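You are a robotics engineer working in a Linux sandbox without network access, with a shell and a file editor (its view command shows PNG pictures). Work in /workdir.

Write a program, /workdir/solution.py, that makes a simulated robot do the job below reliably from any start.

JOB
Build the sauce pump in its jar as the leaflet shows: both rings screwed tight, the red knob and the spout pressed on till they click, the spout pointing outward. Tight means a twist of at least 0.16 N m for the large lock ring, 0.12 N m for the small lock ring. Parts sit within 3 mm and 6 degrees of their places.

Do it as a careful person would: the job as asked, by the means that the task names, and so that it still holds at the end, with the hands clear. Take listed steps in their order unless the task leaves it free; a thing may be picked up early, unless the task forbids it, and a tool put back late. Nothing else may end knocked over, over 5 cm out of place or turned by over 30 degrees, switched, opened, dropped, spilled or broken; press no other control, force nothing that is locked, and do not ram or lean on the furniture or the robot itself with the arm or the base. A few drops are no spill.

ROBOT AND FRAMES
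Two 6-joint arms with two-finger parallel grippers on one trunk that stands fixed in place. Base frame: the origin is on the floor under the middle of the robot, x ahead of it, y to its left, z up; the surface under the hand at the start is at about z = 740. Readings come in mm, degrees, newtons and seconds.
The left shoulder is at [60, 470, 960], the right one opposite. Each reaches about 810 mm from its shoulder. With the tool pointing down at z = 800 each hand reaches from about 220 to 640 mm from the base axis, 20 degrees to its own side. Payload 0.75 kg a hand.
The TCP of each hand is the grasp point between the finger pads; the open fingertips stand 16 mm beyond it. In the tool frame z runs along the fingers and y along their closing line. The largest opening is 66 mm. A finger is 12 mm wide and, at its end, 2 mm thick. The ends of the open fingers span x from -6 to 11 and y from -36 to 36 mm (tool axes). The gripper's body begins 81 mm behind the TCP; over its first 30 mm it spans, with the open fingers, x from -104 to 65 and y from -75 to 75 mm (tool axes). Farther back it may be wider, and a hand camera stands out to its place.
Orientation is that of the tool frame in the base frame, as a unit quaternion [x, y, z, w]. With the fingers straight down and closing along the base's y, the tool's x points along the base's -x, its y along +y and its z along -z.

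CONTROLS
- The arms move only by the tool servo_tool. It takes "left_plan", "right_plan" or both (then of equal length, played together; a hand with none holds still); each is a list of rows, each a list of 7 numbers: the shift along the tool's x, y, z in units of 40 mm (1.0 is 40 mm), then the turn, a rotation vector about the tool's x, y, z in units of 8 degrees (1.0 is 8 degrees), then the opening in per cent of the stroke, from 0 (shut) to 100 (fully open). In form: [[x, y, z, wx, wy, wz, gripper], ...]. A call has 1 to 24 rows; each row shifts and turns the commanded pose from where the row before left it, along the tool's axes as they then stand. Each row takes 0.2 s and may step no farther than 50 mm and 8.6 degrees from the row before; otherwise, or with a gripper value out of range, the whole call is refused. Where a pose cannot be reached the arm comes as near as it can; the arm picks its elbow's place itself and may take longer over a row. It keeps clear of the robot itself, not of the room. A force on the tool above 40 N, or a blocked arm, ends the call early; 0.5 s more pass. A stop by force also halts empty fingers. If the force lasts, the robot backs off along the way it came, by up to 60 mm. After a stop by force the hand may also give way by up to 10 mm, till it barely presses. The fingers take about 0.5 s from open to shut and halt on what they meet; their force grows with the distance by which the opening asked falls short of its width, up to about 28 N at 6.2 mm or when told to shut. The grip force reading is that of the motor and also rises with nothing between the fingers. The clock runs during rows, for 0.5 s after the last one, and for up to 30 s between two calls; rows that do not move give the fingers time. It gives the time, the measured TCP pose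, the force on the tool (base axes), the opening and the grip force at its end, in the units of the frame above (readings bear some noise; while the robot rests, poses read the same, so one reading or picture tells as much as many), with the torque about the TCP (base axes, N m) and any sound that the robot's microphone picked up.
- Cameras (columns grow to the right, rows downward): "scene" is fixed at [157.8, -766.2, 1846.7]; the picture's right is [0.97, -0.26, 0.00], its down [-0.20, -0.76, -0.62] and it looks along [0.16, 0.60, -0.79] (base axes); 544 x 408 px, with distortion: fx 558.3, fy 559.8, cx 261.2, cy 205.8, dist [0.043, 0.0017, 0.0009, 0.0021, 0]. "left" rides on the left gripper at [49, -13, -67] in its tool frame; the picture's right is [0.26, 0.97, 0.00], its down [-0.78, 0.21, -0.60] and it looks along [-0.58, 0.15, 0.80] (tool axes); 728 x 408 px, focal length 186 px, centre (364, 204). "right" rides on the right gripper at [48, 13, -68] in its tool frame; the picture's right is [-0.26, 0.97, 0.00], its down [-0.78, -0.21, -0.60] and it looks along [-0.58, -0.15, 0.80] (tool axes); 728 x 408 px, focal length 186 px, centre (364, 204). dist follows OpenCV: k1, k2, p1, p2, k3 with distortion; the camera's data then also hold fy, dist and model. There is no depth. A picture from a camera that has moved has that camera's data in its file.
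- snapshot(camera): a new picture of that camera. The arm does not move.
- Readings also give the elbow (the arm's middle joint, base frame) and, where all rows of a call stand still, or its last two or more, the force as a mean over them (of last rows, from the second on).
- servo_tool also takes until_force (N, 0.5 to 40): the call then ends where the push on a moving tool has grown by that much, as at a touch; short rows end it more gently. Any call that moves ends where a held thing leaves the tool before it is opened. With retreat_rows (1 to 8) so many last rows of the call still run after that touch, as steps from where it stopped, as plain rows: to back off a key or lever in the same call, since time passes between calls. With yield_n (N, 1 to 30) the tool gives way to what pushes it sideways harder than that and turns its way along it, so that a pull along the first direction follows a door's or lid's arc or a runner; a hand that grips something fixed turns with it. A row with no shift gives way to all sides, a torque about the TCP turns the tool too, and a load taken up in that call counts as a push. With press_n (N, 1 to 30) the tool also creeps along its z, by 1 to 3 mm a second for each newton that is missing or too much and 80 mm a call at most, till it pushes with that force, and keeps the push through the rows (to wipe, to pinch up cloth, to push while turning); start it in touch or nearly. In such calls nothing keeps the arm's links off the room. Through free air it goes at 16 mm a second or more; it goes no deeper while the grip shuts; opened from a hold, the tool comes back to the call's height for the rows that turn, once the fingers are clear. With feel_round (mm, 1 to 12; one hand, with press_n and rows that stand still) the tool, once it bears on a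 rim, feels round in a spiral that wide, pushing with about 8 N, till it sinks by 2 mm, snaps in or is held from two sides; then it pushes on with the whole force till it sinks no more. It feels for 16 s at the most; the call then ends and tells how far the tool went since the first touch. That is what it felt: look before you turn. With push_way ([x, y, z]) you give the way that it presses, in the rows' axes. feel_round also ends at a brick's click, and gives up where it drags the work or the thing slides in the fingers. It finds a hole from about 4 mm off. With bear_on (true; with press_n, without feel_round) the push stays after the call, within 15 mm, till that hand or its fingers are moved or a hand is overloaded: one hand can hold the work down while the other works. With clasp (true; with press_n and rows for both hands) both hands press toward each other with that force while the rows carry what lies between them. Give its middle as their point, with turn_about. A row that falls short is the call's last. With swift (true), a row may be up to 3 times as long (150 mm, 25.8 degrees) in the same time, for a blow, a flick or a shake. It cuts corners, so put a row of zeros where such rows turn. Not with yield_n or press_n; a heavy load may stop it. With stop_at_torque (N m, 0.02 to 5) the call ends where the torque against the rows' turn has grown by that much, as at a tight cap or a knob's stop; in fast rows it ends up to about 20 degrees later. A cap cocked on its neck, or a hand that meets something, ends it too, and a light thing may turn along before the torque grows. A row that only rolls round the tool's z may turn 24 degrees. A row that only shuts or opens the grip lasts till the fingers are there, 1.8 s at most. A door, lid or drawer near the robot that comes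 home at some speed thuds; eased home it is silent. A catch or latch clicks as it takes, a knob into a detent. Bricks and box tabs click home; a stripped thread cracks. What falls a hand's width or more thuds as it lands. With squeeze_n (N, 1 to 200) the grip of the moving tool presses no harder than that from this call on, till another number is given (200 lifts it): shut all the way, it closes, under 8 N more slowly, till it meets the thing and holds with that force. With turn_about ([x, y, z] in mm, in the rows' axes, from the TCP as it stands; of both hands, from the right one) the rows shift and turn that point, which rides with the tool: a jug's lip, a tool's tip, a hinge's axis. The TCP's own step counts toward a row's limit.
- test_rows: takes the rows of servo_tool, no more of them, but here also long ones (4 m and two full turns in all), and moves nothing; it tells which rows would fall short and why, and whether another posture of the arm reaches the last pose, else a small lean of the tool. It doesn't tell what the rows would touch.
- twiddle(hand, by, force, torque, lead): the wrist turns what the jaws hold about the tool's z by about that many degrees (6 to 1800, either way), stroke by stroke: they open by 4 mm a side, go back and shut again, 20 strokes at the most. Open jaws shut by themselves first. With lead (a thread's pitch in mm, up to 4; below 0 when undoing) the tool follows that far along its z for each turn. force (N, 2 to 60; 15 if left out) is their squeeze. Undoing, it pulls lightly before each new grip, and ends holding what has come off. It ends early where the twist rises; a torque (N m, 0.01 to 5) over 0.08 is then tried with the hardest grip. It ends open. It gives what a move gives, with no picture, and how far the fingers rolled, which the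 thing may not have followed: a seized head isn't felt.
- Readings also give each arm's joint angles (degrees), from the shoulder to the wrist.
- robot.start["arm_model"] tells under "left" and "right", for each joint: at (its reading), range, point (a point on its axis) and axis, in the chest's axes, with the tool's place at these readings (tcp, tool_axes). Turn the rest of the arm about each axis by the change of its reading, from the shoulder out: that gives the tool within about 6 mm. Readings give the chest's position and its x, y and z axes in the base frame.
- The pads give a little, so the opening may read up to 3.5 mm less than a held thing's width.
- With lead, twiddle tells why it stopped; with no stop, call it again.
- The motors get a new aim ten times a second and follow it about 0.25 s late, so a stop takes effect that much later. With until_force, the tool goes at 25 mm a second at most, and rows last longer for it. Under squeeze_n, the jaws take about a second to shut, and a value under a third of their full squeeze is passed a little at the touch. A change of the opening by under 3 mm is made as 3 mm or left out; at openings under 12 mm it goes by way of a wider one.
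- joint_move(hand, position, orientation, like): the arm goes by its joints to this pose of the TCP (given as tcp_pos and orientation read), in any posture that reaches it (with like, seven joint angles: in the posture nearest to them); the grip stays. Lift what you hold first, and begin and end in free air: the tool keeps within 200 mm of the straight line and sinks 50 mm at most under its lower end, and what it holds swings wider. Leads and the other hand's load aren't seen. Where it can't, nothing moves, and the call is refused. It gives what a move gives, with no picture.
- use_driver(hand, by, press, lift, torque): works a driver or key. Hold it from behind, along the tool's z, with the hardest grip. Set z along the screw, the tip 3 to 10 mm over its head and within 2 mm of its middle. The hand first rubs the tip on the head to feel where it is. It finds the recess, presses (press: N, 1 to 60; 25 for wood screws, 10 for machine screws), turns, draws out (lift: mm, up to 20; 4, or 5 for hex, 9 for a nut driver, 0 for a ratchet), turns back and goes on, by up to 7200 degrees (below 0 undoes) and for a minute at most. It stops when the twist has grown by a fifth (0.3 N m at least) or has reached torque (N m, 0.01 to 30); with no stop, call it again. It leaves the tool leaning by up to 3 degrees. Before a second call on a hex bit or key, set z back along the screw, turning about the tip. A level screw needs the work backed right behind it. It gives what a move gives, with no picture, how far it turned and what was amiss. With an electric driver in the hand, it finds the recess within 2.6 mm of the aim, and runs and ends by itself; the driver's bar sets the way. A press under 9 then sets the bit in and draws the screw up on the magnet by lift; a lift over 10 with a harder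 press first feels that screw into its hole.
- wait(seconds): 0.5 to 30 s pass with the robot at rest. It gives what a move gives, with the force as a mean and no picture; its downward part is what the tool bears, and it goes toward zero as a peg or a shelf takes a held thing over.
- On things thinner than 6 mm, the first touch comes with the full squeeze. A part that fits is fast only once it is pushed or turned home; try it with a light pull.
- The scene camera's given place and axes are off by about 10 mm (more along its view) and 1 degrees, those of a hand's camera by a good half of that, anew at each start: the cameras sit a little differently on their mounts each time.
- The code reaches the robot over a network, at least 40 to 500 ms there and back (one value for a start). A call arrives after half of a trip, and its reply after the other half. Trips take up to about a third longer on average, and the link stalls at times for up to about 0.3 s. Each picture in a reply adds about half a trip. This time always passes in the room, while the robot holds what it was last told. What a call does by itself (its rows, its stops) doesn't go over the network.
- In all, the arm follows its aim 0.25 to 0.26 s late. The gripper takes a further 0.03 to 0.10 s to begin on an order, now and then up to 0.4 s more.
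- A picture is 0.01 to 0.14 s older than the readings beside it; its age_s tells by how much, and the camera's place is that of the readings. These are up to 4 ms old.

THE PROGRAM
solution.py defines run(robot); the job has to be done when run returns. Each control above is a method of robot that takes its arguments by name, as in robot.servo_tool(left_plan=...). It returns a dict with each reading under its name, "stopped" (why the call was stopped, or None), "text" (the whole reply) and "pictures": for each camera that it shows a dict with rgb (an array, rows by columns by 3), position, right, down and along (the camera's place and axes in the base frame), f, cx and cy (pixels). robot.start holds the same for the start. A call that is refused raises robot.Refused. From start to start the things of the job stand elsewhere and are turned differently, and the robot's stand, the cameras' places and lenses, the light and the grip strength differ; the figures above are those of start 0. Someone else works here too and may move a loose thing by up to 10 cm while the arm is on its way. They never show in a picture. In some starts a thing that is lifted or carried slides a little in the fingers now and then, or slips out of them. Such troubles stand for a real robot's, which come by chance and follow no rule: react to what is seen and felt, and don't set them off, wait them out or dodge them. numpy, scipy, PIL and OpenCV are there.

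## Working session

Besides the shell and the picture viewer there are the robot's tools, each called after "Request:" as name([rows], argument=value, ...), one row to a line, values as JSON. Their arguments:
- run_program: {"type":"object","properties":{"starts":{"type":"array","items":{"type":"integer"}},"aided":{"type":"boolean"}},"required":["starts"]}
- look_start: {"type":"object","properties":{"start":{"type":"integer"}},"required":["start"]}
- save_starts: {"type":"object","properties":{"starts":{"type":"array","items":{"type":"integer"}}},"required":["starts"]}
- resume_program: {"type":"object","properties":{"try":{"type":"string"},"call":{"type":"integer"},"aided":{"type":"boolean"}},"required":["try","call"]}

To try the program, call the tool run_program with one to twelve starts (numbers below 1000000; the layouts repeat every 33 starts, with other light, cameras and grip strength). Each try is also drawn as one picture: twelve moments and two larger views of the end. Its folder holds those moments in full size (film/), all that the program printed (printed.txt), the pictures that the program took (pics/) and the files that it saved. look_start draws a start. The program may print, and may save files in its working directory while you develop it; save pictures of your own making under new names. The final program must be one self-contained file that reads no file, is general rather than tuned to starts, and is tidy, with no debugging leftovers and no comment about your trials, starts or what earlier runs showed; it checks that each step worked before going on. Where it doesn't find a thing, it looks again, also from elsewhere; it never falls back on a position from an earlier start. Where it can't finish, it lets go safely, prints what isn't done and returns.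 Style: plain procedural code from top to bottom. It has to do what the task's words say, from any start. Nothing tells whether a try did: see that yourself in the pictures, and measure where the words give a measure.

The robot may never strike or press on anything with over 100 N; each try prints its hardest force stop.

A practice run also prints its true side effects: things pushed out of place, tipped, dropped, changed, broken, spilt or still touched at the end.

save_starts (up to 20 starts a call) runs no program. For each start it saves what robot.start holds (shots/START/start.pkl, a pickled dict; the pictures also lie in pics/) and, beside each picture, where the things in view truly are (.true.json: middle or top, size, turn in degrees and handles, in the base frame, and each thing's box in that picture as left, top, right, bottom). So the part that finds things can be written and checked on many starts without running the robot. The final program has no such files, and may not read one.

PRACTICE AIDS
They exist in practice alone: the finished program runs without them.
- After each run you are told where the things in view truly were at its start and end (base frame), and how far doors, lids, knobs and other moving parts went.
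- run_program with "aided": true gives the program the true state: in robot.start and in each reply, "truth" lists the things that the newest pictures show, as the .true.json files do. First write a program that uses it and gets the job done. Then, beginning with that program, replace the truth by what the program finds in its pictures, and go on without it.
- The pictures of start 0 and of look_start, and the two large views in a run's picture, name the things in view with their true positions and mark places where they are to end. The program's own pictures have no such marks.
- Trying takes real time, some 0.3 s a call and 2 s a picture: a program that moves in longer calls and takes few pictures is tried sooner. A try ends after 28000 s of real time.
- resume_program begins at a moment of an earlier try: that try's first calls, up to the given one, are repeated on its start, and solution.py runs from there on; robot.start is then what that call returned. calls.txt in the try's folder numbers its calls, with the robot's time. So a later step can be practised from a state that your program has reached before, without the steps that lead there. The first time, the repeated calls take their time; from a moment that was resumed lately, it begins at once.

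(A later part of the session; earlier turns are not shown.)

Request:
run_program(starts=[101,103,105,107,110,111,117,120], aided=true)

```text
start 101: the program ran to its end; ended at 1263 s after 725 calls; force stops 0; side effects: none; picture: runs/042_start101/film.png
truly, at the start (base frame, mm): pump jar middle [420.0, -275.0, 796.0], turned 0.0 degrees; pump body middle [630.0, 218.0, 806.0], turned -119.0 degrees; large valve ball middle [310.0, -124.0, 749.0], turned 103.0 degrees; small valve ball middle [382.0, -4.0, 747.0], turned 173.0 degrees; pump spring middle [499.0, 367.0, 762.0], turned -110.0 degrees; piston rod middle [443.0, 363.0, 798.0], turned 122.0 degrees; pump lid middle [487.0, 206.0, 751.0], turned -99.0 degrees; guide bush middle [365.0, 114.0, 751.0], turned 23.0 degrees; portion collar middle [388.0, 170.0, 745.0], turned 94.0 degrees; portion collar middle [481.0, -184.0, 745.0], turned 86.0 degrees; large lock ring middle [555.0, 41.0, 754.0], turned 54.0 degrees; small lock ring middle [617.0, -54.0, 747.0], turned -78.0 degrees; plunger knob middle [434.0, 62.0, 751.0], turned -109.0 degrees; pump spout middle [487.0, -93.0, 751.0], turned -33.0 degrees; drying block middle [605.0, -170.0, 750.0], turned -90.0 degrees
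truly, at the end (base frame, mm): pump jar middle [481.0, -270.0, 796.0], turned -4.0 degrees; pump body middle [481.0, -270.0, 822.0], turned -3.0 degrees; pump lid middle [481.0, -270.0, 857.0], turned -4.0 degrees; portion collar middle [451.0, -269.0, 909.0], turned 132.0 degrees; large lock ring middle [451.0, -268.0, 882.0], turned 98.0 degrees; small lock ring middle [516.0, -271.0, 876.0], turned -37.0 degrees; plunger knob middle [451.0, -269.0, 953.0], turned -143.0 degrees; pump spout middle [548.0, -273.0, 905.0], turned -3.0 degrees; wooden grip middle [530.0, 460.0, 780.0], turned 90.0 degrees; three-armed stem middle [612.0, 560.0, 812.0], turned -90.0 degrees
the jar is not where it was
the large ring does not get tight
The pump is built.

start 103: the program ran to its end; ended at 912 s after 642 calls; force stops 0; side effects: none; picture: runs/042_start103/film.png
truly, at the start (base frame, mm): pump jar middle [448.0, -56.0, 796.0], turned -86.0 degrees; pump body middle [588.0, 223.0, 806.0], turned 172.0 degrees; large valve ball middle [492.0, -177.0, 749.0], turned 134.0 degrees; small valve ball middle [606.0, -313.0, 747.0], turned 139.0 degrees; pump spring middle [385.0, 299.0, 762.0], turned 57.0 degrees; piston rod middle [491.0, 253.0, 798.0], turned 119.0 degrees; pump lid middle [365.0, 140.0, 751.0], turned -91.0 degrees; guide bush middle [409.0, -182.0, 751.0], turned -166.0 degrees; portion collar middle [501.0, 74.0, 745.0], turned 53.0 degrees; portion collar middle [318.0, -62.0, 745.0], turned -90.0 degrees; large lock ring middle [639.0, -102.0, 754.0], turned 3.0 degrees; small lock ring middle [602.0, -159.0, 747.0], turned 90.0 degrees; plunger knob middle [337.0, -174.0, 751.0], turned 143.0 degrees; pump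 spout middle [579.0, 51.0, 751.0], turned 84.0 degrees; wooden grip middle [480.0, 360.0, 780.0], turned 90.0 degrees; end knob middle [390.0, 380.0, 750.0], turned 90.0 degrees
truly, at the end (base frame, mm): pump jar middle [326.0, 11.0, 796.0], turned -87.0 degrees; pump body middle [326.0, 12.0, 822.0], turned 92.0 degrees; piston rod middle [326.0, -18.0, 896.0], turned 94.0 degrees; pump lid middle [326.0, 12.0, 857.0], turned 93.0 degrees; guide bush middle [327.0, -18.0, 892.0], turned -147.0 degrees; portion collar middle [327.0, -19.0, 920.0], turned 45.0 degrees; portion collar middle [327.0, -18.0, 909.0], turned 140.0 degrees; large lock ring middle [327.0, -18.0, 882.0], turned 95.0 degrees; small lock ring middle [325.0, 48.0, 876.0], turned 60.0 degrees; plunger knob middle [326.0, -18.0, 953.0], turned -170.0 degrees; pump spout middle [323.0, 79.0, 905.0], turned 93.0 degrees; end knob middle [390.0, 380.0, 750.0], turned 90.0 degrees; wooden grip middle [480.0, 360.0, 780.0], turned 90.0 degrees; three-armed stem middle [562.0, 460.0, 812.0], turned -90.0 degrees; drying block middle [555.0, -270.0, 750.0], turned -90.0 degrees
The pump is built.

start 105: the program ran to its end; ended at 3131 s after 1450 calls; force stops 0; side effects: none; picture: runs/042_start105/film.png
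truly, at the start (base frame, mm): pump jar middle [539.0, -39.0, 796.0], turned -157.0 degrees; pump body middle [593.0, 221.0, 806.0], turned 99.0 degrees; large valve ball middle [600.0, -151.0, 749.0], turned 27.0 degrees; small valve ball middle [295.0, -47.0, 747.0], turned -45.0 degrees; pump spring middle [567.0, 333.0, 762.0], turned -136.0 degrees; piston rod middle [519.0, 254.0, 798.0], turned 70.0 degrees; pump lid middle [362.0, 188.0, 751.0], turned -87.0 degrees; guide bush middle [297.0, -120.0, 751.0], turned -39.0 degrees; portion collar middle [477.0, 111.0, 745.0], turned -109.0 degrees; portion collar middle [397.0, -67.0, 745.0], turned 8.0 degrees; large lock ring middle [456.0, -175.0, 754.0], turned -95.0 degrees; small lock ring middle [333.0, -227.0, 747.0], turned 144.0 degrees; plunger knob middle [399.0, -250.0, 751.0], turned -90.0 degrees; pump spout middle [663.0, -261.0, 751.0], turned 24.0 degrees; drying block middle [555.0, -220.0, 750.0], turned -90.0 degrees; wooden grip middle [480.0, 410.0, 780.0], turned 90.0 degrees
truly, at the end (base frame, mm): pump jar middle [348.0, 37.0, 796.0], turned -156.0 degrees; pump body middle [347.0, 37.0, 822.0], turned 22.0 degrees; piston rod middle [319.0, 26.0, 896.0], turned 49.0 degrees; pump lid middle [347.0, 37.0, 857.0], turned 23.0 degrees; guide bush middle [319.0, 26.0, 892.0], turned -152.0 degrees; portion collar middle [319.0, 26.0, 920.0], turned 64.0 degrees; portion collar middle [319.0, 26.0, 909.0], turned -150.0 degrees; large lock ring middle [319.0, 26.0, 882.0], turned -88.0 degrees; small lock ring middle [381.0, 51.0, 876.0], turned 122.0 degrees; plunger knob middle [399.0, -250.0, 751.0], turned -90.0 degrees; pump spout middle [299.0, -211.0, 751.0], turned -120.0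 degrees; drying block middle [554.0, -221.0, 750.0], turned -89.0 degrees
the spout cannot be picked up
the spout cannot be picked up
the spout cannot be picked up
the spout cannot be picked up
the spout cannot be picked up
the spout cannot be picked up
Stopped (too many mishaps). Not fitted: spout, knob.

start 107: the program ran to its end; ended at 1107 s after 768 calls; force stops 0; side effects: none; picture: runs/042_start107/film.png
truly, at the start (base frame, mm): pump jar middle [436.0, 43.0, 796.0], turned -93.0 degrees; pump body middle [316.0, 378.0, 806.0], turned -50.0 degrees; large valve ball middle [468.0, 232.0, 749.0], turned -56.0 degrees; small valve ball middle [425.0, -306.0, 747.0], turned 173.0 degrees; pump spring middle [561.0, 369.0, 762.0], turned -110.0 degrees; piston rod middle [484.0, 323.0, 798.0], turned 83.0 degrees; pump lid middle [350.0, 225.0, 751.0], turned -93.0 degrees; guide bush middle [313.0, 94.0, 751.0], turned -160.0 degrees; portion collar middle [585.0, 185.0, 745.0], turned -66.0 degrees; portion collar middle [257.0, -165.0, 745.0], turned 164.0 degrees; large lock ring middle [390.0, -137.0, 754.0], turned -27.0 degrees; small lock ring middle [313.0, -80.0, 747.0], turned -176.0 degrees; plunger knob middle [392.0, -245.0, 751.0], turned -111.0 degrees; pump spout middle [586.0, -77.0, 751.0], turned 115.0 degrees; drying block middle [505.0, -170.0, 750.0], turned -90.0 degrees
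truly, at the end (base frame, mm): pump jar middle [276.0, 48.0, 796.0], turned -95.0 degrees; pump body middle [277.0, 47.0, 822.0], turned -95.0 degrees; pump lid middle [277.0, 47.0, 857.0], turned -95.0 degrees; guide bush middle [279.0, 76.0, 892.0], turned -175.0 degrees; portion collar middle [279.0, 76.0, 909.0], turned -102.0 degrees; portion collar middle [279.0, 76.0, 920.0], turned 33.0 degrees; large lock ring middle [279.0, 77.0, 882.0], turned -45.0 degrees; small lock ring middle [273.0, 11.0, 876.0], turned 117.0 degrees; plunger knob middle [279.0, 76.0, 953.0], turned -146.0 degrees; pump spout middle [271.0, -20.0, 905.0], turned -95.0 degrees; wooden grip middle [430.0, 460.0, 780.0], turned 90.0 degrees; end knob middle [340.0, 480.0, 750.0], turned 90.0 degrees; heat guard middle [360.0, 570.0, 747.0], turned 90.0 degrees; three-armed stem middle [512.0, 560.0, 812.0], turned -90.0 degrees; drying block middle [505.0, -170.0, 750.0], turned -90.0 degrees; drip tray middle [490.0, -685.0, 750.0], turned -90.0 degrees
the large ring is not in the fingers
the spout does not show in its place
the right hand was stopped: stopped in row 13 (right hand): the held thing left the tool; the commanded pose is now the measured one
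the spout does not sit right
The pump is built.

start 110: the program ran to its end; ended at 748 s after 327 calls; force stops 0; side effects: none; picture: runs/042_start110/film.png
truly, at the start (base frame, mm): pump jar middle [426.0, -29.0, 796.0], turned 90.0 degrees; pump body middle [576.0, 72.0, 806.0], turned -137.0 degrees; large valve ball middle [580.0, -35.0, 749.0], turned -102.0 degrees; small valve ball middle [627.0, -232.0, 747.0], turned 134.0 degrees; pump spring middle [491.0, 253.0, 762.0], turned 31.0 degrees; piston rod middle [535.0, 306.0, 798.0], turned 83.0 degrees; pump lid middle [400.0, 137.0, 751.0], turned 11.0 degrees; guide bush middle [416.0, 244.0, 751.0], turned -157.0 degrees; portion collar middle [319.0, -146.0, 745.0], turned -135.0 degrees; portion collar middle [296.0, -76.0, 745.0], turned 107.0 degrees; large lock ring middle [366.0, -286.0, 754.0], turned -175.0 degrees; small lock ring middle [651.0, -165.0, 747.0], turned -169.0 degrees; plunger knob middle [306.0, 18.0, 751.0], turned 119.0 degrees; pump spout middle [510.0, -309.0, 758.0], turned -58.0 degrees; drying block middle [524.0, -248.0, 750.0], turned -84.0 degrees; wooden grip middle [480.0, 410.0, 780.0], turned 90.0 degrees
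truly, at the end (base frame, mm): pump jar middle [426.0, -29.0, 796.0], turned 90.0 degrees; pump body middle [576.0, 72.0, 806.0], turned -137.0 degrees; large valve ball middle [580.0, -35.0, 749.0], turned -102.0 degrees; small valve ball middle [627.0, -232.0, 747.0], turned 134.0 degrees; pump spring middle [491.0, 253.0, 762.0], turned 31.0 degrees; piston rod middle [535.0, 306.0, 798.0], turned 83.0 degrees; pump lid middle [400.0, 137.0, 751.0], turned 11.0 degrees; guide bush middle [416.0, 244.0, 751.0], turned -157.0 degrees; portion collar middle [319.0, -146.0, 745.0], turned -135.0 degrees; portion collar middle [296.0, -76.0, 745.0], turned 107.0 degrees; large lock ring middle [366.0, -286.0, 754.0], turned -175.0 degrees; small lock ring middle [651.0, -165.0, 747.0], turned -169.0 degrees; plunger knob middle [306.0, 18.0, 751.0], turned 119.0 degrees; pump spout middle [510.0, -309.0, 758.0], turned -58.0 degrees; end knob middle [390.0, 430.0, 750.0], turned 90.0 degrees; wooden grip middle [480.0, 410.0, 780.0], turned 90.0 degrees
the spout is not to be seen
the spout is not to be seen
the spout is not to be seen
the spout is not to be seen
the spout is not to be seen
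the spout is not to be seen
Stopped (too many mishaps). Not fitted: body, large ball, small ball, spring, rod, lid, bush, large ring, small ring, first collar, second collar, spout, knob.

start 111: the program ran to its end; ended at 1210 s after 788 calls; force stops 1, the hardest at 40 N; side effects: none; picture: runs/042_start111/film.png
truly, at the start (base frame, mm): pump jar middle [549.0, 8.0, 796.0], turned -167.0 degrees; pump body middle [579.0, 150.0, 806.0], turned 51.0 degrees; large valve ball middle [293.0, -134.0, 749.0], turned -18.0 degrees; small valve ball middle [518.0, -267.0, 747.0], turned -139.0 degrees; pump spring middle [432.0, 301.0, 762.0], turned -121.0 degrees; piston rod middle [422.0, 380.0, 798.0], turned 102.0 degrees; pump lid middle [454.0, 173.0, 751.0], turned -94.0 degrees; guide bush middle [354.0, -117.0, 751.0], turned 159.0 degrees; portion collar middle [314.0, 69.0, 745.0], turned -152.0 degrees; portion collar middle [312.0, 259.0, 745.0], turned 95.0 degrees; large lock ring middle [452.0, -251.0, 754.0], turned 167.0 degrees; small lock ring middle [382.0, 55.0, 747.0], turned 87.0 degrees; plunger knob middle [418.0, -49.0, 751.0], turned -90.0 degrees; pump spout middle [636.0, -227.0, 751.0], turned 86.0 degrees; drying block middle [555.0, -170.0, 750.0], turned -90.0 degrees
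truly, at the end (base frame, mm): pump jar middle [353.0, 33.0, 796.0], turned -168.0 degrees; pump body middle [352.0, 34.0, 822.0], turned 13.0 degrees; pump lid middle [352.0, 34.0, 857.0], turned 13.0 degrees; small lock ring middle [387.0, 42.0, 876.0], turned 55.0 degrees; plunger knob middle [360.0, -207.0, 751.0], turned 90.0 degrees; pump spout middle [412.0, 23.0, 906.0], turned -38.0 degrees; end knob middle [390.0, 480.0, 750.0], turned 90.0 degrees; wooden grip middle [480.0, 460.0, 780.0], turned 90.0 degrees; heat guard middle [410.0, 570.0, 747.0], turned 90.0 degrees; three-armed stem middle [562.0, 560.0, 812.0], turned -90.0 degrees; knurled nut middle [345.0, 700.0, 747.0], turned 90.0 degrees; drying block middle [555.0, -170.0, 750.0], turned -90.0 degrees
the jar is not where it was
the spout does not go in
the spout does not sit right
the spout does not show in its place
the spout cannot be picked up
the spout cannot be picked up
the spout cannot be picked up
Stopped (too many mishaps). Not fitted: spout, knob.

start 117: the program ran to its end; ended at 1267 s after 685 calls; force stops 0; side effects: none; picture: runs/042_start117/film.png
truly, at the start (base frame, mm): pump jar middle [551.0, 25.0, 796.0], turned 121.0 degrees; pump body middle [670.0, 428.0, 806.0], turned -107.0 degrees; large valve ball middle [323.0, 99.0, 749.0], turned 153.0 degrees; small valve ball middle [478.0, -270.0, 747.0], turned -86.0 degrees; pump spring middle [388.0, 313.0, 762.0], turned 61.0 degrees; piston rod middle [558.0, 385.0, 798.0], turned 125.0 degrees; pump lid middle [468.0, 197.0, 751.0], turned -173.0 degrees; guide bush middle [585.0, 194.0, 751.0], turned 173.0 degrees; portion collar middle [354.0, 108.0, 745.0], turned -154.0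 degrees; portion collar middle [317.0, -7.0, 745.0], turned -179.0 degrees; large lock ring middle [417.0, -270.0, 754.0], turned 57.0 degrees; small lock ring middle [379.0, 7.0, 747.0], turned -145.0 degrees; plunger knob middle [349.0, -104.0, 751.0], turned 68.0 degrees; pump spout middle [488.0, -140.0, 751.0], turned 103.0 degrees
truly, at the end (base frame, mm): pump jar middle [416.0, 191.0, 796.0], turned 121.0 degrees; pump body middle [416.0, 191.0, 822.0], turned -60.0 degrees; pump lid middle [416.0, 191.0, 857.0], turned -60.0 degrees; portion collar middle [401.0, 218.0, 920.0], turned -119.0 degrees; small lock ring middle [434.0, 160.0, 876.0], turned -84.0 degrees; plunger knob middle [401.0, 217.0, 953.0], turned 83.0 degrees; pump spout middle [450.0, 134.0, 905.0], turned -58.0 degrees; end knob middle [440.0, 480.0, 750.0], turned 90.0 degrees; wooden grip middle [530.0, 460.0, 780.0], turned 90.0 degrees; three-armed stem middle [612.0, 560.0, 812.0], turned -90.0 degrees
the spout does not show in its place
The pump is built.

start 120: the program ran to its end; ended at 967 s after 651 calls; force stops 0; side effects: none; picture: runs/042_start120/film.png
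truly, at the start (base frame, mm): pump jar middle [490.0, -133.0, 796.0], turned 90.0 degrees; pump body middle [633.0, 46.0, 806.0], turned 34.0 degrees; large valve ball middle [642.0, -370.0, 749.0], turned -13.0 degrees; small valve ball middle [417.0, -339.0, 747.0], turned 33.0 degrees; pump spring middle [603.0, 169.0, 762.0], turned 84.0 degrees; piston rod middle [538.0, 171.0, 798.0], turned 102.0 degrees; pump lid middle [419.0, 142.0, 751.0], turned 92.0 degrees; guide bush middle [662.0, 136.0, 751.0], turned -157.0 degrees; portion collar middle [372.0, -272.0, 745.0], turned 125.0 degrees; portion collar middle [448.0, 14.0, 745.0], turned 94.0 degrees; large lock ring middle [520.0, 20.0, 754.0], turned -42.0 degrees; small lock ring middle [353.0, -202.0, 747.0], turned 74.0 degrees; plunger knob middle [452.0, -260.0, 751.0], turned 27.0 degrees; pump spout middle [660.0, -71.0, 751.0], turned 89.0 degrees; drying block middle [605.0, -270.0, 750.0], turned -90.0 degrees; wooden grip middle [530.0, 360.0, 780.0], turned 90.0 degrees
truly, at the end (base frame, mm): pump jar middle [359.0, 16.0, 796.0], turned 89.0 degrees; pump body middle [359.0, 15.0, 822.0], turned 89.0 degrees; piston rod middle [357.0, -15.0, 896.0], turned 71.0 degrees; pump lid middle [359.0, 15.0, 857.0], turned 88.0 degrees; guide bush middle [357.0, -16.0, 892.0], turned 143.0 degrees; portion collar middle [357.0, -16.0, 909.0], turned 107.0 degrees; portion collar middle [357.0, -15.0, 920.0], turned 179.0 degrees; large lock ring middle [358.0, -15.0, 882.0], turned 9.0 degrees; small lock ring middle [359.0, 51.0, 876.0], turned -42.0 degrees; plunger knob middle [357.0, -15.0, 953.0], turned 26.0 degrees; pump spout middle [360.0, 82.0, 905.0], turned 89.0 degrees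; drying block middle [605.0, -270.0, 750.0], turned -90.0 degrees
the spout does not show in its place
The pump is built.
```

```bash
cd /workdir; for s in 101 103 105 107 111 117 120; do echo == $s; grep -E "SEAT|INSIDE|worked|total" runs/042_start$s/log.txt | cut -c14- | sed 's/ tilt / t/; s/ share / s/; s/ yaw / y/; s/SEAT //; s/  */ /g' | tr '\n' ';' | cut -c1-1100; echo; done
```

```text
== 101
 body -0.5 t0.7 s0.51 y-0.7; INSIDE large ball [-2.08 -1.92]; INSIDE small ball [-1.73 -1.44]; INSIDE spring [-1.42 -1.12]; rod 1.5 t0.3 s0.59 y-60.1; worked 90.9 [5.1 2.6 2.1]; lid 0.4 t0.3 s0.40 y0.2; bush 1.9 t0.1 s0.46 y-104.8; large ring 0.5 t0.3 s0.38 y44.3; total 1135; large ring 2.5 t0.1 s0.50 y-0.0; total 32; large ring 2.4 t0.1 s0.41 y-0.0; small ring 0.7 t0.6 s0.44 y46.1; total 1077; small ring 1.7 t0.3 s0.50 y0.0; first collar -1.0 t0.1 s0.54 y45.2; second collar 2.0 t0.2 s0.40 y30.7; spout -5.1 t0.1 s0.31 y10.7; spout -1.7 t0.9 s0.54 y0.4; knob -0.3 t0.8 s0.48 y-29.7;

== 103
 body -0.6 t0.2 s0.48 y0.9; INSIDE large ball [-1.99 -1.91]; INSIDE small ball [-1.68 -1.47]; INSIDE spring [-1.66 -1.22]; rod 0.9 t0.1 s0.44 y-119.7; worked 90.2 [-0.3 -1.7 8.6]; lid 0.2 t0.1 s0.47 y0.1; bush -0.5 t0.2 s0.42 y-75.3; large ring 0.4 t0.8 s0.45 y0.1; total 1100; large ring 1.5 t0.4 s0.54 y0.0; small ring -0.4 t0.6 s0.48 y-122.0; total 1129; small ring 0.4 t0.4 s0.51 y0.0; first collar 0.3 t0.1 s0.51 y135.0; second collar 2.4 t0.1 s0.37 y-104.7; spout -4.2 t0.4 s0.33 y-73.9; spout -1.4 t0.2 s0.45 y0.5; knob 0.6 t0.7 s0.52 y-44.8;

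== 105
 body -0.6 t0.4 s0.52 y-0.6; INSIDE large ball [-1.88 -1.8 ]; INSIDE small ball [-1.95 -1.81]; INSIDE spring [-1.34 -1.06]; rod 1.4 t0.3 s0.48 y-44.6; worked 90.4 [0. 1. 8.6]; lid 0.4 t0.6 s0.52 y0.4; bush 0.1 t0.1 s0.42 y-135.1; large ring 0.9 t0.6 s0.37 y-15.0; total 1112; large ring 1.4 t0.3 s0.52 y0.0; small ring 0.3 t0.2 s0.53 y-45.8; total 1094; small ring 0.4 t0.1 s0.45 y-0.0; first collar -1.9 t0.2 s0.44 y179.8; second collar -0.4 t0.1 s0.47 y149.9;

== 107
 body -1.4 t0.8 s0.62 y180.0; INSIDE large ball [-1.9 -1.85]; INSIDE small ball [-1.64 -1.2 ]; INSIDE spring [-1.62 -1.11]; rod -0.5 t0.4 s0.58 y60.4; worked 91.1 [ 2.3 -4.2 -0.6]; lid 0.2 t0.6 s0.53 y-0.0; bush 1.3 t0.1 s0.43 y75.2; large ring 2.6 t0.8 s0.43 y75.4; total 1086; large ring 0.2 t0.1 s0.52 y0.0; small ring 1.3 t0.5 s0.42 y29.2; total 1087; small ring -0.9 t0.1 s0.50 y-0.0; first collar 0.2 t0.2 s0.53 y59.9; second collar 0.2 t0.2 s0.50 y-45.2; spout 6.6 t0.5 s0.15 y-62.0; spout 1.4 t0.5 s0.19 y-58.1; spout -6.6 t0.6 s0.42 y45.9; spout -4.2 t0.4 s0.37 y60.9; spout -4.4 t0.4 s0.57 y0.0; knob 0.4 t1.0 s0.72 y59.4;

== 111
 body -1.1 t0.4 s0.50 y0.2; INSIDE large ball [-1.81 -1.6 ]; INSIDE small ball [-1.48 -1.16]; INSIDE spring [-1.19 -0.84]; rod 2.5 t0.4 s0.41 y-44.8; worked 90.7 [ 1.8 0.3 12.9]; lid 0.8 t0.5 s0.44 y0.4; bush 2.2 t0.8 s0.46 y15.5; large ring 1.7 t0.7 s0.39 y-30.1; total 1083; large ring 3.2 t0.3 s0.45 y0.0; small ring 0.9 t0.5 s0.38 y-45.2; total 1095; small ring 2.8 t0.4 s0.42 y-0.0; first collar -1.1 t0.1 s0.48 y-76.0; second collar -0.2 t0.1 s0.33 y-45.3; spout -6.8 t0.4 s0.27 y-13.6; spout -5.5 t0.2 s0.15 y-32.1; spout -5.1 t0.5 s0.16 y-32.5;

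== 117
 body -0.9 t0.1 s0.42 y-179.2; INSIDE large ball [-2.04 -1.96]; INSIDE small ball [-1.7 -1.61]; INSIDE spring [-1.76 -1.23]; rod 1.4 t0.6 s0.54 y44.9; worked 89.8 [-1.1 1.3 6.9]; lid 0.2 t0.5 s0.47 y-0.1; bush 0.7 t0.3 s0.37 y179.9; large ring 1.6 t0.6 s0.38 y164.7; total 1085; large ring 1.7 t0.2 s0.48 y-0.0; small ring -0.4 t0.7 s0.44 y135.0; total 1109; small ring 0.8 t0.1 s0.52 y-0.0; first collar -1.6 t0.1 s0.49 y-90.1; second collar 0.2 t0.2 s0.40 y119.9; spout 6.9 t0.3 s0.13 y12.9; spout 0.5 t0.3 s0.09 y13.5; spout -5.6 t0.5 s0.34 y18.6; spout -3.4 t0.4 s0.43 y1.9; knob 0.2 t0.5 s0.54 y75.1;

== 120
 body -0.7 t0.4 s0.45 y0.5; INSIDE large ball [-2.11 -2.06]; INSIDE small ball [-1.79 -1.44]; INSIDE spring [-1.86 -1.57]; rod 0.2 t0.3 s0.59 y-120.1; worked 90.4 [ 0.1 -1. 10.8]; lid 0.8 t0.6 s0.53 y0.7; bush 0.7 t0.3 s0.55 y-150.4; large ring -0.4 t0.9 s0.40 y-45.1; total 1104; large ring 1.3 t0.3 s0.60 y0.0; small ring -0.5 t0.4 s0.59 y149.9; total 1089; small ring 0.7 t0.1 s0.56 y0.0; first collar 0.2 t0.1 s0.57 y-105.1; second collar -0.1 t0.2 s0.48 y0.2; spout -1.9 t0.3 s0.22 y16.5; spout -6.5 t0.6 s0.43 y21.9; spout -2.7 t0.1 s0.51 y1.0; knob 1.8 t0.3 s0.61 y-89.8;
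```

```bash
cd /workdir; for s in 101 107 111 117 120; do echo == $s; grep -B7 -m3 "TROUBLE" runs/042_start$s/log.txt | grep -v "truth \(jar\|body\)" | cut -c1-170; done
```

```text
== 101
 182.3 #79    width 34.7 32.8
 186.8 #80    pulled [302.03 134.74 740.22] yaw 87.2 tilt 0.4 [ 2.5  7.  -4.8]
 188.5 #82    in hand body [ 0.53 -0.04  0.26] [-0.2  -0.37  0.28] share 0.46 n 156
 194.6 #84    in hand body [ 0.01  0.02 -1.22] [-0.25  2.35  0.17] share 0.36 n 152
 194.6 #84    pump [ 419.78 -278.36  757.19] yaw -2.1 tilt 0.0 moved [-0.18  0.8  -0.04] share 0.20 n 51
 194.6 #84    pump [ 419.8  -278.27  757.15] yaw -2.2 tilt 0.0 moved [ 0.01  0.09 -0.04] share 0.20 n 51
 194.6 #84 TROUBLE the jar is not where it was
--
 862.9 #479    pump [ 482.37 -273.72  757.27] yaw -4.5 tilt 0.0 moved [1.29 0.12 0.04] share 0.33 n 344
 862.9 #479    pump [ 482.69 -273.12  757.35] yaw -4.7 tilt 0.0 moved [0.27 0.63 0.08] share 0.33 n 169
 862.9 #479    refit large ring [ 452.53 -270.52  871.87] yaw -4.7 tilt 0.1 moved [-0.27  0.15  2.52] share 0.50 n 169
 862.9 #479    SEAT large ring 2.5 tilt 0.1 share 0.50 yaw -0.0
 862.9 #479       truth large ring [454.0, -266.0, 882.0] yaw 99.0 tilt 0
 862.9 #479 TROUBLE the large ring does not get tight
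== 107
 409.1 #283       truth large ring [390.0, -137.0, 754.0] yaw -27.0 tilt 0
 410.2 #285    refit large ring [ 382.51 -137.57  741.18] yaw 0.0 tilt 0.0 moved [-0.02 -0.17  0.27] share 0.45 n 156
 410.2 #285    sighted large ring share 0.45 colour 1.00
 410.2 #285       truth large ring [390.0, -137.0, 754.0] yaw -27.0 tilt 0
 413.5 #288       settled 0 [ 0.9   0.65 -0.64]
 415.0 #289    width 47.2 33.1
 415.0 #290    >> servo_tool stopped in row 4 (right hand): the held thing left the tool; the commanded pose is now the measured one ['stopped in row 4 (right hand): the 
 416.9 #290 TROUBLE the large ring is not in the fingers
--
 798.9 #565    pump [269.9   47.88 756.35] yaw -95.7 tilt 0.0 moved [-0.27 -0.16  0.23] share 0.42 n 372
 798.9 #565    pump [269.95  47.98 756.5 ] yaw -96.1 tilt 0.0 moved [-0.11  0.04  0.15] share 0.47 n 149
 798.9 #565    refit spout [266.02  11.84 885.13] yaw -158.1 tilt 0.5 moved [-0.25 -0.22  6.32] share 0.15 n 166
 798.9 #565    SEAT spout 6.6 tilt 0.5 share 0.15 yaw -62.0
 798.9 #565       truth spout [275.0, -79.0, 987.0] yaw -155.0 tilt 45
 798.9 #565 TROUBLE the spout does not show in its place
--
 904.6 #624    refit spout [ 365.34 -196.23  755.14] yaw 31.9 tilt 101.1 moved [ 0.29 -0.35 -0.37] share 0.42 n 196
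 904.6 #624    sighted spout share 0.42 colour 0.76
 904.6 #624       truth spout [382.0, -149.0, 751.0] yaw 31.0 tilt 101
 909.7 #629       settled 2 [-0.21 -0.87  1.56]
 910.7 #630    width 21.0 32.6
 912.0 #632    in hand spout [ 0.79 -0.74  0.41] [-0.23 -0.9   0.9 ] share 0.27 n 196
 912.0 #633    >> servo_tool stopped in row 13 (right hand): the held thing left the tool; the commanded pose is now the measured one ['stopped in row 13 (right hand): th
 916.5 #633 TROUBLE the right hand was stopped: stopped in row 13 (right hand): the held thing left the tool; the commanded pose is now the measured one
== 111
 270.9 #171    in hand body [ 0.49  0.04 -0.03] [-0.04 -1.22  0.32] share 0.45 n 152
 276.8 #173    in hand body [ 0.07  0.08 -0.13] [-0.    0.01  0.14] share 0.45 n 152
 276.8 #173    pump [355.25  31.29 756.88] yaw 12.2 tilt 0.0 moved [ 1.14 -0.9   0.02] share 0.37 n 44
 276.8 #173    pump [355.29  31.28 756.87] yaw 12.2 tilt 0.0 moved [ 0.04 -0.02 -0.01] share 0.37 n 44
 279.6 #175    in hand body [0.03 0.05 0.05] [0.16 0.04 0.21] share 0.41 n 153
 279.6 #175    pump [355.31  31.86 756.74] yaw 12.5 tilt 0.0 moved [ 0.14  0.57 -0.12] share 0.30 n 75
 279.6 #175    pump [355.41  32.11 756.63] yaw 12.7 tilt 0.0 moved [ 0.14  0.22 -0.11] share 0.31 n 75
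 279.6 #175 TROUBLE the jar is not where it was
--
 976.9 #656    pump [355.2   34.56 757.86] yaw 13.0 tilt 0.0 moved [0.2  0.21 0.1 ] share 0.35 n 400
 980.7 #659       settled 0 [-0.38  0.2   0.01]
 980.7 #659    GATE spout 132.0 err [-7.69 -1.25 -0.23] tilt 4 lean 73
 982.1 #660    past gate 132.9 [-4.1  3.7 11.3]
 982.1 #661    >> servo_tool None ['the left tool went since the first touch: [-1.3, 0.6, -0.2]']
 999.0 #661    felt 132.8 [1.4 0.9 5.9]
 999.0 #661       truth spout [420.0, 47.0, 921.0] yaw -1.0 tilt 3
 999.0 #661 TROUBLE the spout does not go in
--
1057.4 #702    pump [355.05  34.84 756.8 ] yaw 12.5 tilt 0.0 moved [ 0.34  0.69 -0.06] share 0.38 n 347
1057.4 #702    pump [355.19  34.64 756.85] yaw 12.6 tilt 0.0 moved [ 0.09 -0.23  0.06] share 0.44 n 164
1057.4 #702    refit spout [390.4   41.89 872.1 ] yaw -0.9 tilt 0.4 moved [ 0.06  0.07 -6.96] share 0.27 n 146
1057.4 #702    SEAT spout -6.8 tilt 0.4 share 0.27 yaw -13.6
1057.4 #702       truth spout [420.0, 42.0, 906.0] yaw 0.0 tilt 0
1057.4 #702 TROUBLE the spout does not sit right
== 117
1024.8 #553    pump [417.72 192.2  756.81] yaw -59.9 tilt 0.0 moved [ 0.83  0.7  -0.07] share 0.36 n 419
1024.8 #553    pump [417.37 192.01 756.74] yaw -60.0 tilt 0.0 moved [-0.01 -0.4  -0.07] share 0.44 n 198
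1024.8 #553    refit spout [434.57 160.81 885.61] yaw -47.2 tilt 0.3 moved [ 0.1  -0.22  6.47] share 0.13 n 165
1024.8 #553    SEAT spout 6.9 tilt 0.3 share 0.13 yaw 12.9
1024.8 #553       truth spout [532.0, 322.0, 782.0] yaw -16.0 tilt 126
1024.8 #553 TROUBLE the spout does not show in its place
== 120
 892.3 #592    pump [361.2   13.12 757.22] yaw 87.7 tilt 0.0 moved [ 0.19  1.29 -0.15] share 0.38 n 174
 892.3 #592    pump [361.29  13.18 757.11] yaw 87.7 tilt 0.0 moved [ 0.06 -0.09 -0.11] share 0.42 n 132
 892.3 #592    refit spout [363.79  49.23 877.18] yaw 104.3 tilt 0.3 moved [ 0.09  0.06 -1.59] share 0.22 n 175
 892.3 #592    SEAT spout -1.9 tilt 0.3 share 0.22 yaw 16.5
 892.3 #592       truth spout [348.0, 80.0, 906.0] yaw 111.0 tilt 0
 892.3 #592 TROUBLE the spout does not show in its place
```

```bash
cd /workdir; for s in 103 105 107 111 117 120 101; do echo == $s; awk '/CHECKPOINT second collar/{p=1} p' runs/042_start$s/log.txt | grep -E "PICK|PARK|RELAY|GATE|in hand spout|TROUBLE|PRESS|SEARCH|found|  down|width|set " | head -$([ $s = 111 ] && echo 40 || echo 24) | cut -c1-135 | sed 's/  */ /g'; done
```

```text
== 103
 765.0 #541 RELAY spout
 765.0 #541 PICK spout left cost 27.0 [554.62 18.99 760.93] yaw 4.0 tilt 152.1 [0. 0. 0.]
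 791.1 #553 width 21.2 33.0
 792.5 #555 in hand spout [-0.64 0.63 0.1 ] [ 0.03 2.57 -0.15] share 0.38 n 192
 792.5 #555 PARK spout [443.29 233.23 758.3 ] yaw -75.0 tilt 101.0
 801.7 #558 in hand spout [-0.03 0.05 0.24] [ 0.04 -0.13 0.08] share 0.32 n 196
 805.6 #561 set [443.25 232.07 756.4 ] yaw -75.2 tilt 100.7 [-3.6 2.7 1.1]
 808.2 #564 PICK spout left cost 13.2 [416.48 223.38 760.55] yaw -167.0 tilt 144.6 [0. 0. 0.]
 817.1 #572 width 21.6 33.5
 818.5 #574 in hand spout [1.21 0.8 0.44] [-0.26 -1.55 -0.36] share 0.28 n 198
 827.1 #577 in hand spout [0.18 0.01 0.34] [ 0.02 -0.2 -0.01] share 0.32 n 201
 828.9 #579 in hand spout [ 0.22 -0.08 0.2 ] [-0.12 0.02 0.1 ] share 0.37 n 202
 832.6 #582 GATE spout 132.0 err [2.38 0.38 2.37] tilt 1 lean -69
 834.9 #584 down 122.3 [ 0.6 -4.3 2.2]
 840.6 #589 PRESS spout left 4.768280806386328 [319.04 41.88 916.1 ] yaw 91.7 tilt 180.0
 857.2 #597 width 21.6 32.8
 857.2 #598 in hand spout [-0.25 0.04 -3.61] [ 0.12 -0.6 -0.37] share 0.33 n 139
 871.0 #610 PICK knob right cost 5.4 [ 332.98 -175.29 761.67] yaw -165.0 tilt 180.0 [0. 0. 0.]
 885.1 #619 width 38.8 33.2
 897.2 #629 GATE knob 197.5 err [-0.32 0.89 -0.12] tilt 0 lean 1
 899.3 #631 down 188.5 [4.3 7.9 1.1]
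== 105
 832.4 #564 RELAY spout
 832.4 #564 PICK spout right cost 32.4 [ 670.15 -279.53 759.58] yaw -152.8 tilt 158.5 [0. 0. 0.]
 882.1 #578 width 10.5 33.3
 883.5 #580 in hand spout [ 0.69 -0.55 0.18] [0.22 0.98 0.33] share 0.34 n 193
 883.5 #580 PARK spout [ 339.28 -158.54 758.64] yaw -105.0 tilt 101.0
 889.6 #582 in hand spout [-0.01 0.12 -0.56] [0.04 0.64 0.07] share 0.34 n 195
 893.8 #585 set [ 338.96 -159.3 756.94] yaw -105.0 tilt 100.9 [0.3 1.2 1. ]
 896.9 #588 RELAY spout
 896.9 #588 PICK spout right cost 24.2 [ 318.66 -152.97 761.47] yaw 164.5 tilt 175.8 [0. 0. 0.]
 936.4 #596 width 21.2 32.7
 937.8 #598 in hand spout [ 0.64 -0.94 0.43] [-0.13 1.44 -1. ] share 0.27 n 191
 937.8 #598 PARK spout [ 343.5 -199.44 758.64] yaw -120.0 tilt 101.0
 939.6 #600 in hand spout [-0.21 -0.15 1.21] [-0.28 1.83 -0.1 ] share 0.26 n 200
 943.8 #603 set [ 342.39 -199.96 757.23] yaw -120.1 tilt 100.7 [-0.5 -1.1 4.7]
 947.1 #606 RELAY spout
 947.1 #606 PICK spout right cost 24.3 [ 324.11 -186.77 758.78] yaw 151.5 tilt 175.2 [0. 0. 0.]
 984.0 #614 width 21.2 33.4
 985.4 #616 in hand spout [ 0.56 -1.28 0.38] [-0.07 1.58 -0.85] share 0.29 n 191
 985.4 #616 PARK spout [ 343.5 -199.44 758.64] yaw -120.0 tilt 101.0
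 987.0 #618 in hand spout [-0.08 0.05 0.47] [ 0.07 -0.45 -0.04] share 0.31 n 193
 991.1 #621 set [ 344.41 -198.69 757.06] yaw -119.9 tilt 101.0 [-1.9 -1.5 0.5]
 993.9 #624 RELAY spout
 993.9 #624 PICK spout right cost 24.1 [ 326.02 -186.23 758.77] yaw 151.9 tilt 173.9 [0. 0. 0.]
1031.3 #632 width 21.2 32.9
== 107
 718.9 #514 RELAY spout
 718.9 #514 PICK spout right cost 20.7 [ 580.6 -112.52 761.74] yaw -154.7 tilt 156.5 [0. 0. 0.]
 744.3 #524 width 21.4 33.5
 745.7 #526 in hand spout [ 1.03 -0.53 0.16] [ 0.2 -1.03 -0.28] share 0.34 n 118
 745.7 #526 PARK spout [ 335.72 -156.46 757.56] yaw 75.0 tilt 101.0
 749.6 #528 in hand spout [-0.01 -0.08 0.18] [ 0.02 0.17 -0.06] share 0.41 n 118
 753.4 #531 set [ 336.27 -156.13 756.22] yaw 74.6 tilt 100.9 [-2.2 -3.8 1. ]
 756.1 #534 PICK spout right cost 13.2 [ 362.73 -163.6 759.82] yaw -14.2 tilt 145.9 [0. 0. 0.]
 770.7 #545 width 21.4 33.4
 772.1 #547 in hand spout [ 1.86 -1.31 0.81] [ 0.29 -0.32 -0.09] share 0.34 n 172
 783.5 #550 in hand spout [ 0.06 0.05 -0.67] [-0.09 1.9 0.15] share 0.26 n 170
 785.1 #552 in hand spout [0.02 0.09 0.12] [-0.17 0.44 0.04] share 0.33 n 171
 790.6 #557 GATE spout 132.0 err [3.86 0.3 6.95] tilt 3 lean -66
 792.9 #559 down 125.2 [ 0.5 -0.1 5.7]
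 793.9 #560 down 125.2 [1.2 0.8 9.8]
 798.9 #565 TROUBLE the spout does not show in its place
 814.8 #574 SEARCH spout [237.53 -0.76 911.81]
 824.2 #582 found 0.050182478721832555 [ 359.35 -131.45 746.8 ] yaw -71.4 tilt 54.9
 881.2 #620 found 0.27743359019526104 [ 363.98 -193.89 755.6 ] yaw 28.5 tilt 100.7
 881.2 #620 PICK spout right cost 16.3 [ 353.78 -169.5 761.68] yaw 121.7 tilt 152.1 [0. 0. 0.]
 910.7 #630 width 21.0 32.6
 912.0 #632 in hand spout [ 0.79 -0.74 0.41] [-0.23 -0.9 0.9 ] share 0.27 n 196
 916.5 #633 TROUBLE the right hand was stopped: stopped in row 13 (right hand): the held thing left the tool; the commanded pose is now
 921.1 #637 SEARCH spout [317.95 -64.31 899.42]
== 111
 848.7 #600 RELAY spout
 848.7 #600 PICK spout right cost 34.7 [ 617.42 -258.64 761.93] yaw 5.1 tilt 152.5 [0. 0. 0.]
 898.2 #614 width 21.1 32.9
 899.6 #616 in hand spout [-0.16 0.12 0.27] [-0.45 3.23 -0.86] share 0.26 n 198
 899.6 #616 PARK spout [555.9 -32.39 758.3 ] yaw 180.0 tilt 101.0
 910.8 #619 in hand spout [0.09 0.03 0.2 ] [ 0.03 -0.41 0.13] share 0.27 n 197
 914.5 #622 set [555.35 -32.63 756.36] yaw -179.6 tilt 101.2 [-0.9 -0.8 1. ]
 917.5 #625 PICK spout left cost 21.6 [552.03 -2.61 759.74] yaw -94.9 tilt 148.4 [0. 0. 0.]
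 935.1 #638 width 21.1 33.5
 936.6 #640 in hand spout [-1.44 0.05 0.13] [-0.01 0.52 -0.9 ] share 0.41 n 139
 947.2 #643 in hand spout [-0.09 -0.25 -0.06] [ 0.11 -2.61 0.07] share 0.30 n 134
 949.1 #645 in hand spout [-0.01 -0.05 -0.09] [-0.08 -0.55 0.04] share 0.34 n 130
 953.2 #648 GATE spout 132.0 err [-7.82 -0.68 -0.44] tilt 4 lean 73
 975.0 #654 in hand spout [ 0.02 -0.07 0.1 ] [-0.24 0.07 0. ] share 0.34 n 129
 976.9 #656 in hand spout [-0. 0.01 0.01] [-0.15 -0.17 0.04] share 0.37 n 129
 980.7 #659 GATE spout 132.0 err [-7.69 -1.25 -0.23] tilt 4 lean 73
 999.0 #661 TROUBLE the spout does not go in
1001.2 #664 in hand spout [0.01 0.03 0.17] [-0.19 0.08 0.02] share 0.38 n 129
1001.2 #664 PARK spout [317.4 167.05 758.3 ] yaw 120.0 tilt 101.0
1009.9 #668 in hand spout [-0.02 -0. -0.28] [0.04 0.47 0.24] share 0.31 n 130
1013.9 #671 set [316.02 168.67 756.47] yaw 119.6 tilt 101.1 [ 0.6 -0.2 0.8]
1018.8 #675 PICK spout left cost 12.8 [337.46 182.84 758.81] yaw 29.1 tilt 147.8 [0. 0. 0.]
1031.2 #684 width 21.6 32.8
1032.6 #686 in hand spout [2.05 0.55 0.65] [-0.5 1.47 0.36] share 0.28 n 196
1043.1 #689 in hand spout [-0.08 0.07 -0.1 ] [0.47 0.35 0.03] share 0.23 n 193
1045.4 #691 in hand spout [-0.23 0.21 -0.14] [ 0.29 -0.15 -0.09] share 0.31 n 191
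1050.0 #695 GATE spout 132.0 err [ 4.12 -1.17 4.81] tilt 0 lean -66
1052.4 #697 down 120.5 [ 1.3 -1.7 1.2]
1057.4 #702 TROUBLE the spout does not sit right
1057.4 #702 PICK spout left cost 16.9 [389.06 48.05 905.38] yaw 104.4 tilt 135.8 [0. 0. 0.]
1075.3 #713 width 22.1 32.9
1076.7 #715 in hand spout [3.82 0.14 0.76] [-0.04 0.49 0.01] share 0.21 n 117
1079.8 #718 in hand spout [-0.04 0.08 0.37] [-0.11 -1.04 0.02] share 0.21 n 116
1081.7 #720 in hand spout [ 0.01 0.02 -0.03] [-0.11 -0.56 0.01] share 0.25 n 115
1089.0 #726 GATE spout 132.0 err [ 7.26 -5.76 2.48] tilt 2 lean 42
1091.4 #728 down 123.6 [ 0.4 -1.4 2.2]
1096.6 #733 TROUBLE the spout does not show in its place
1108.3 #741 SEARCH spout [418.37 33.09 912.53]
1118.5 #749 found 0.03622069780092612 [559.21 -99.28 765.35] yaw -43.4 tilt 55.0
1176.0 #786 found 0.11716343835196062 [ 689.04 -105.37 759.82] yaw -33.2 tilt 38.9
== 117
 914.3 #506 RELAY spout
 914.3 #506 PICK spout right cost 19.2 [ 487.27 -172.12 763.29] yaw -166.7 tilt 173.3 [0. 0. 0.]
 958.0 #515 width 21.6 31.2
 959.6 #517 in hand spout [ 1.35 -0.37 0.23] [ 0.12 -1.42 0.01] share 0.35 n 112
 959.6 #517 PARK spout [366.46 -39.28 758.32] yaw 165.0 tilt 101.0
 964.4 #519 in hand spout [-0.04 -0.13 0.46] [-0.11 0.03 0.12] share 0.36 n 109
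 969.5 #522 set [367.21 -40.24 756.93] yaw 164.8 tilt 101.2 [ 0.7 -1.2 3.9]
 972.7 #525 PICK spout left cost 16.1 [373.67 -18.18 760.95] yaw 74.0 tilt 159.0 [0. 0. 0.]
 990.8 #534 width 21.2 30.8
 992.5 #536 in hand spout [1.66 0.68 0.45] [ 0.11 -0.52 -1.16] share 0.26 n 197
1004.0 #539 in hand spout [ 0.07 0.17 -0.26] [-0.34 0.28 -0.05] share 0.30 n 196
1006.7 #541 in hand spout [ 0.07 0.07 -0.08] [-0.36 0.17 -0.05] share 0.27 n 198
1013.0 #545 GATE spout 132.0 err [ 3.01 -0.87 3.75] tilt 2 lean -83
1016.0 #547 down 127.1 [-1. 2.4 8.5]
1017.3 #548 down 127.1 [-5.9 3.5 12.1]
1024.8 #553 TROUBLE the spout does not show in its place
1042.0 #561 SEARCH spout [456.37 139.05 912.13]
1055.7 #569 found 0.0 [0. 0. 0.] yaw 0.0 tilt 0.0
1123.9 #606 found 0.29851449850685524 [527.06 440.36 758.03] yaw -29.0 tilt 102.1
1123.9 #606 PICK spout left cost 13.2 [512.62 414.8 762.48] yaw -116.5 tilt 137.8 [0. 0. 0.]
1155.3 #615 width 21.6 31.0
1157.0 #617 in hand spout [-0.12 0.3 0.18] [-0.07 -0.29 0.6 ] share 0.37 n 192
1163.9 #619 in hand spout [-0.11 -0.11 -0.04] [0.04 0.05 0.02] share 0.25 n 192
1166.7 #621 in hand spout [ 0.05 0.07 -0.34] [-0. -0.72 0.07] share 0.20 n 192
== 120
 780.6 #540 RELAY spout
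 780.6 #540 PICK spout right cost 31.3 [ 647.78 -105.6 763.62] yaw 164.6 tilt 138.0 [0. 0. 0.]
 817.7 #549 width 21.1 33.2
 819.0 #551 in hand spout [ 1.33 -0.23 0.45] [ 0.08 0.16 -0.18] share 0.52 n 150
 819.0 #551 PARK spout [ 358.95 -239.75 758.81] yaw 135.0 tilt 101.0
 827.6 #554 in hand spout [-0.01 0.01 -0.01] [-0.02 -0.26 -0.08] share 0.49 n 149
 831.5 #557 set [ 359.58 -239.83 757.76] yaw 134.5 tilt 100.9 [-2. -2.4 6.7]
 834.1 #560 PICK spout right cost 14.4 [ 382.89 -216.99 759.46] yaw -134.6 tilt 138.2 [0. 0. 0.]
 847.8 #569 width 21.4 33.1
 849.2 #571 in hand spout [-0.16 -0.61 0.12] [ 0.01 -1.89 -0.49] share 0.41 n 130
 858.0 #574 in hand spout [0.01 0.01 0.03] [ 0.01 -0.49 0.01] share 0.40 n 144
 859.8 #576 in hand spout [-0.04 -0.04 -1.19] [0.06 0.14 0.02] share 0.40 n 148
 867.1 #583 GATE spout 132.0 err [-6.13 0.87 1.7 ] tilt 2 lean 58
 886.6 #586 down 122.8 [ 1.3 1. -3.8]
 892.3 #592 TROUBLE the spout does not show in its place
 907.1 #601 PRESS spout left 4.407731161354056 [363.98 48.46 916.68] yaw 89.0 tilt 180.0
 914.9 #608 width 21.4 33.0
 914.9 #609 in hand spout [ 0.07 -0.04 -2.15] [ 0.11 -1.98 -0.2 ] share 0.37 n 99
 926.2 #620 PICK knob right cost 5.7 [ 455.74 -261.78 762.95] yaw -120.0 tilt 168.0 [0. 0. 0.]
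 940.4 #629 width 37.4 32.7
 952.7 #638 GATE knob 197.5 err [-0.43 0.13 -0.57] tilt 0 lean 12
 954.9 #640 down 189.1 [4.4 5.7 0.8]
== 101
1141.5 #651 PICK spout right cost 18.6 [466.16 -74.53 763.07] yaw -120.6 tilt 160.3 [0. 0. 0.]
1154.8 #659 width 21.2 33.3
1156.5 #661 in hand spout [ 2.15 -0.76 0.65] [ 0.28 -0.77 -1.71] share 0.30 n 201
1162.9 #663 in hand spout [ 0.17 -0.04 -0.01] [-0.11 -0.1 0.02] share 0.28 n 200
1165.7 #665 in hand spout [0.09 0. 0.05] [-0.07 0.32 -0.01] share 0.29 n 199
1170.9 #668 GATE spout 132.0 err [1.41 0.11 1.91] tilt 2 lean -84
1182.2 #671 down 121.9 [-4. -5.5 0.2]
1189.6 #677 PRESS spout right 4.416600538712585 [ 517.05 -278.13 915.79] yaw 175.0 tilt 180.0
1202.7 #684 width 21.4 33.2
1202.7 #685 in hand spout [ 0.01 0.01 -1.72] [-0.21 0.49 -0.13] share 0.26 n 150
1216.3 #695 PICK knob right cost 7.8 [437.37 57.92 760.25] yaw -120.0 tilt 156.0 [0. 0. 0.]
1229.3 #703 width 38.7 33.0
1245.8 #713 GATE knob 197.5 err [ 0.45 -0.94 -1.67] tilt 1 lean 23
1248.6 #715 down 189.3 [ 0.4 -0.8 1.7]
```

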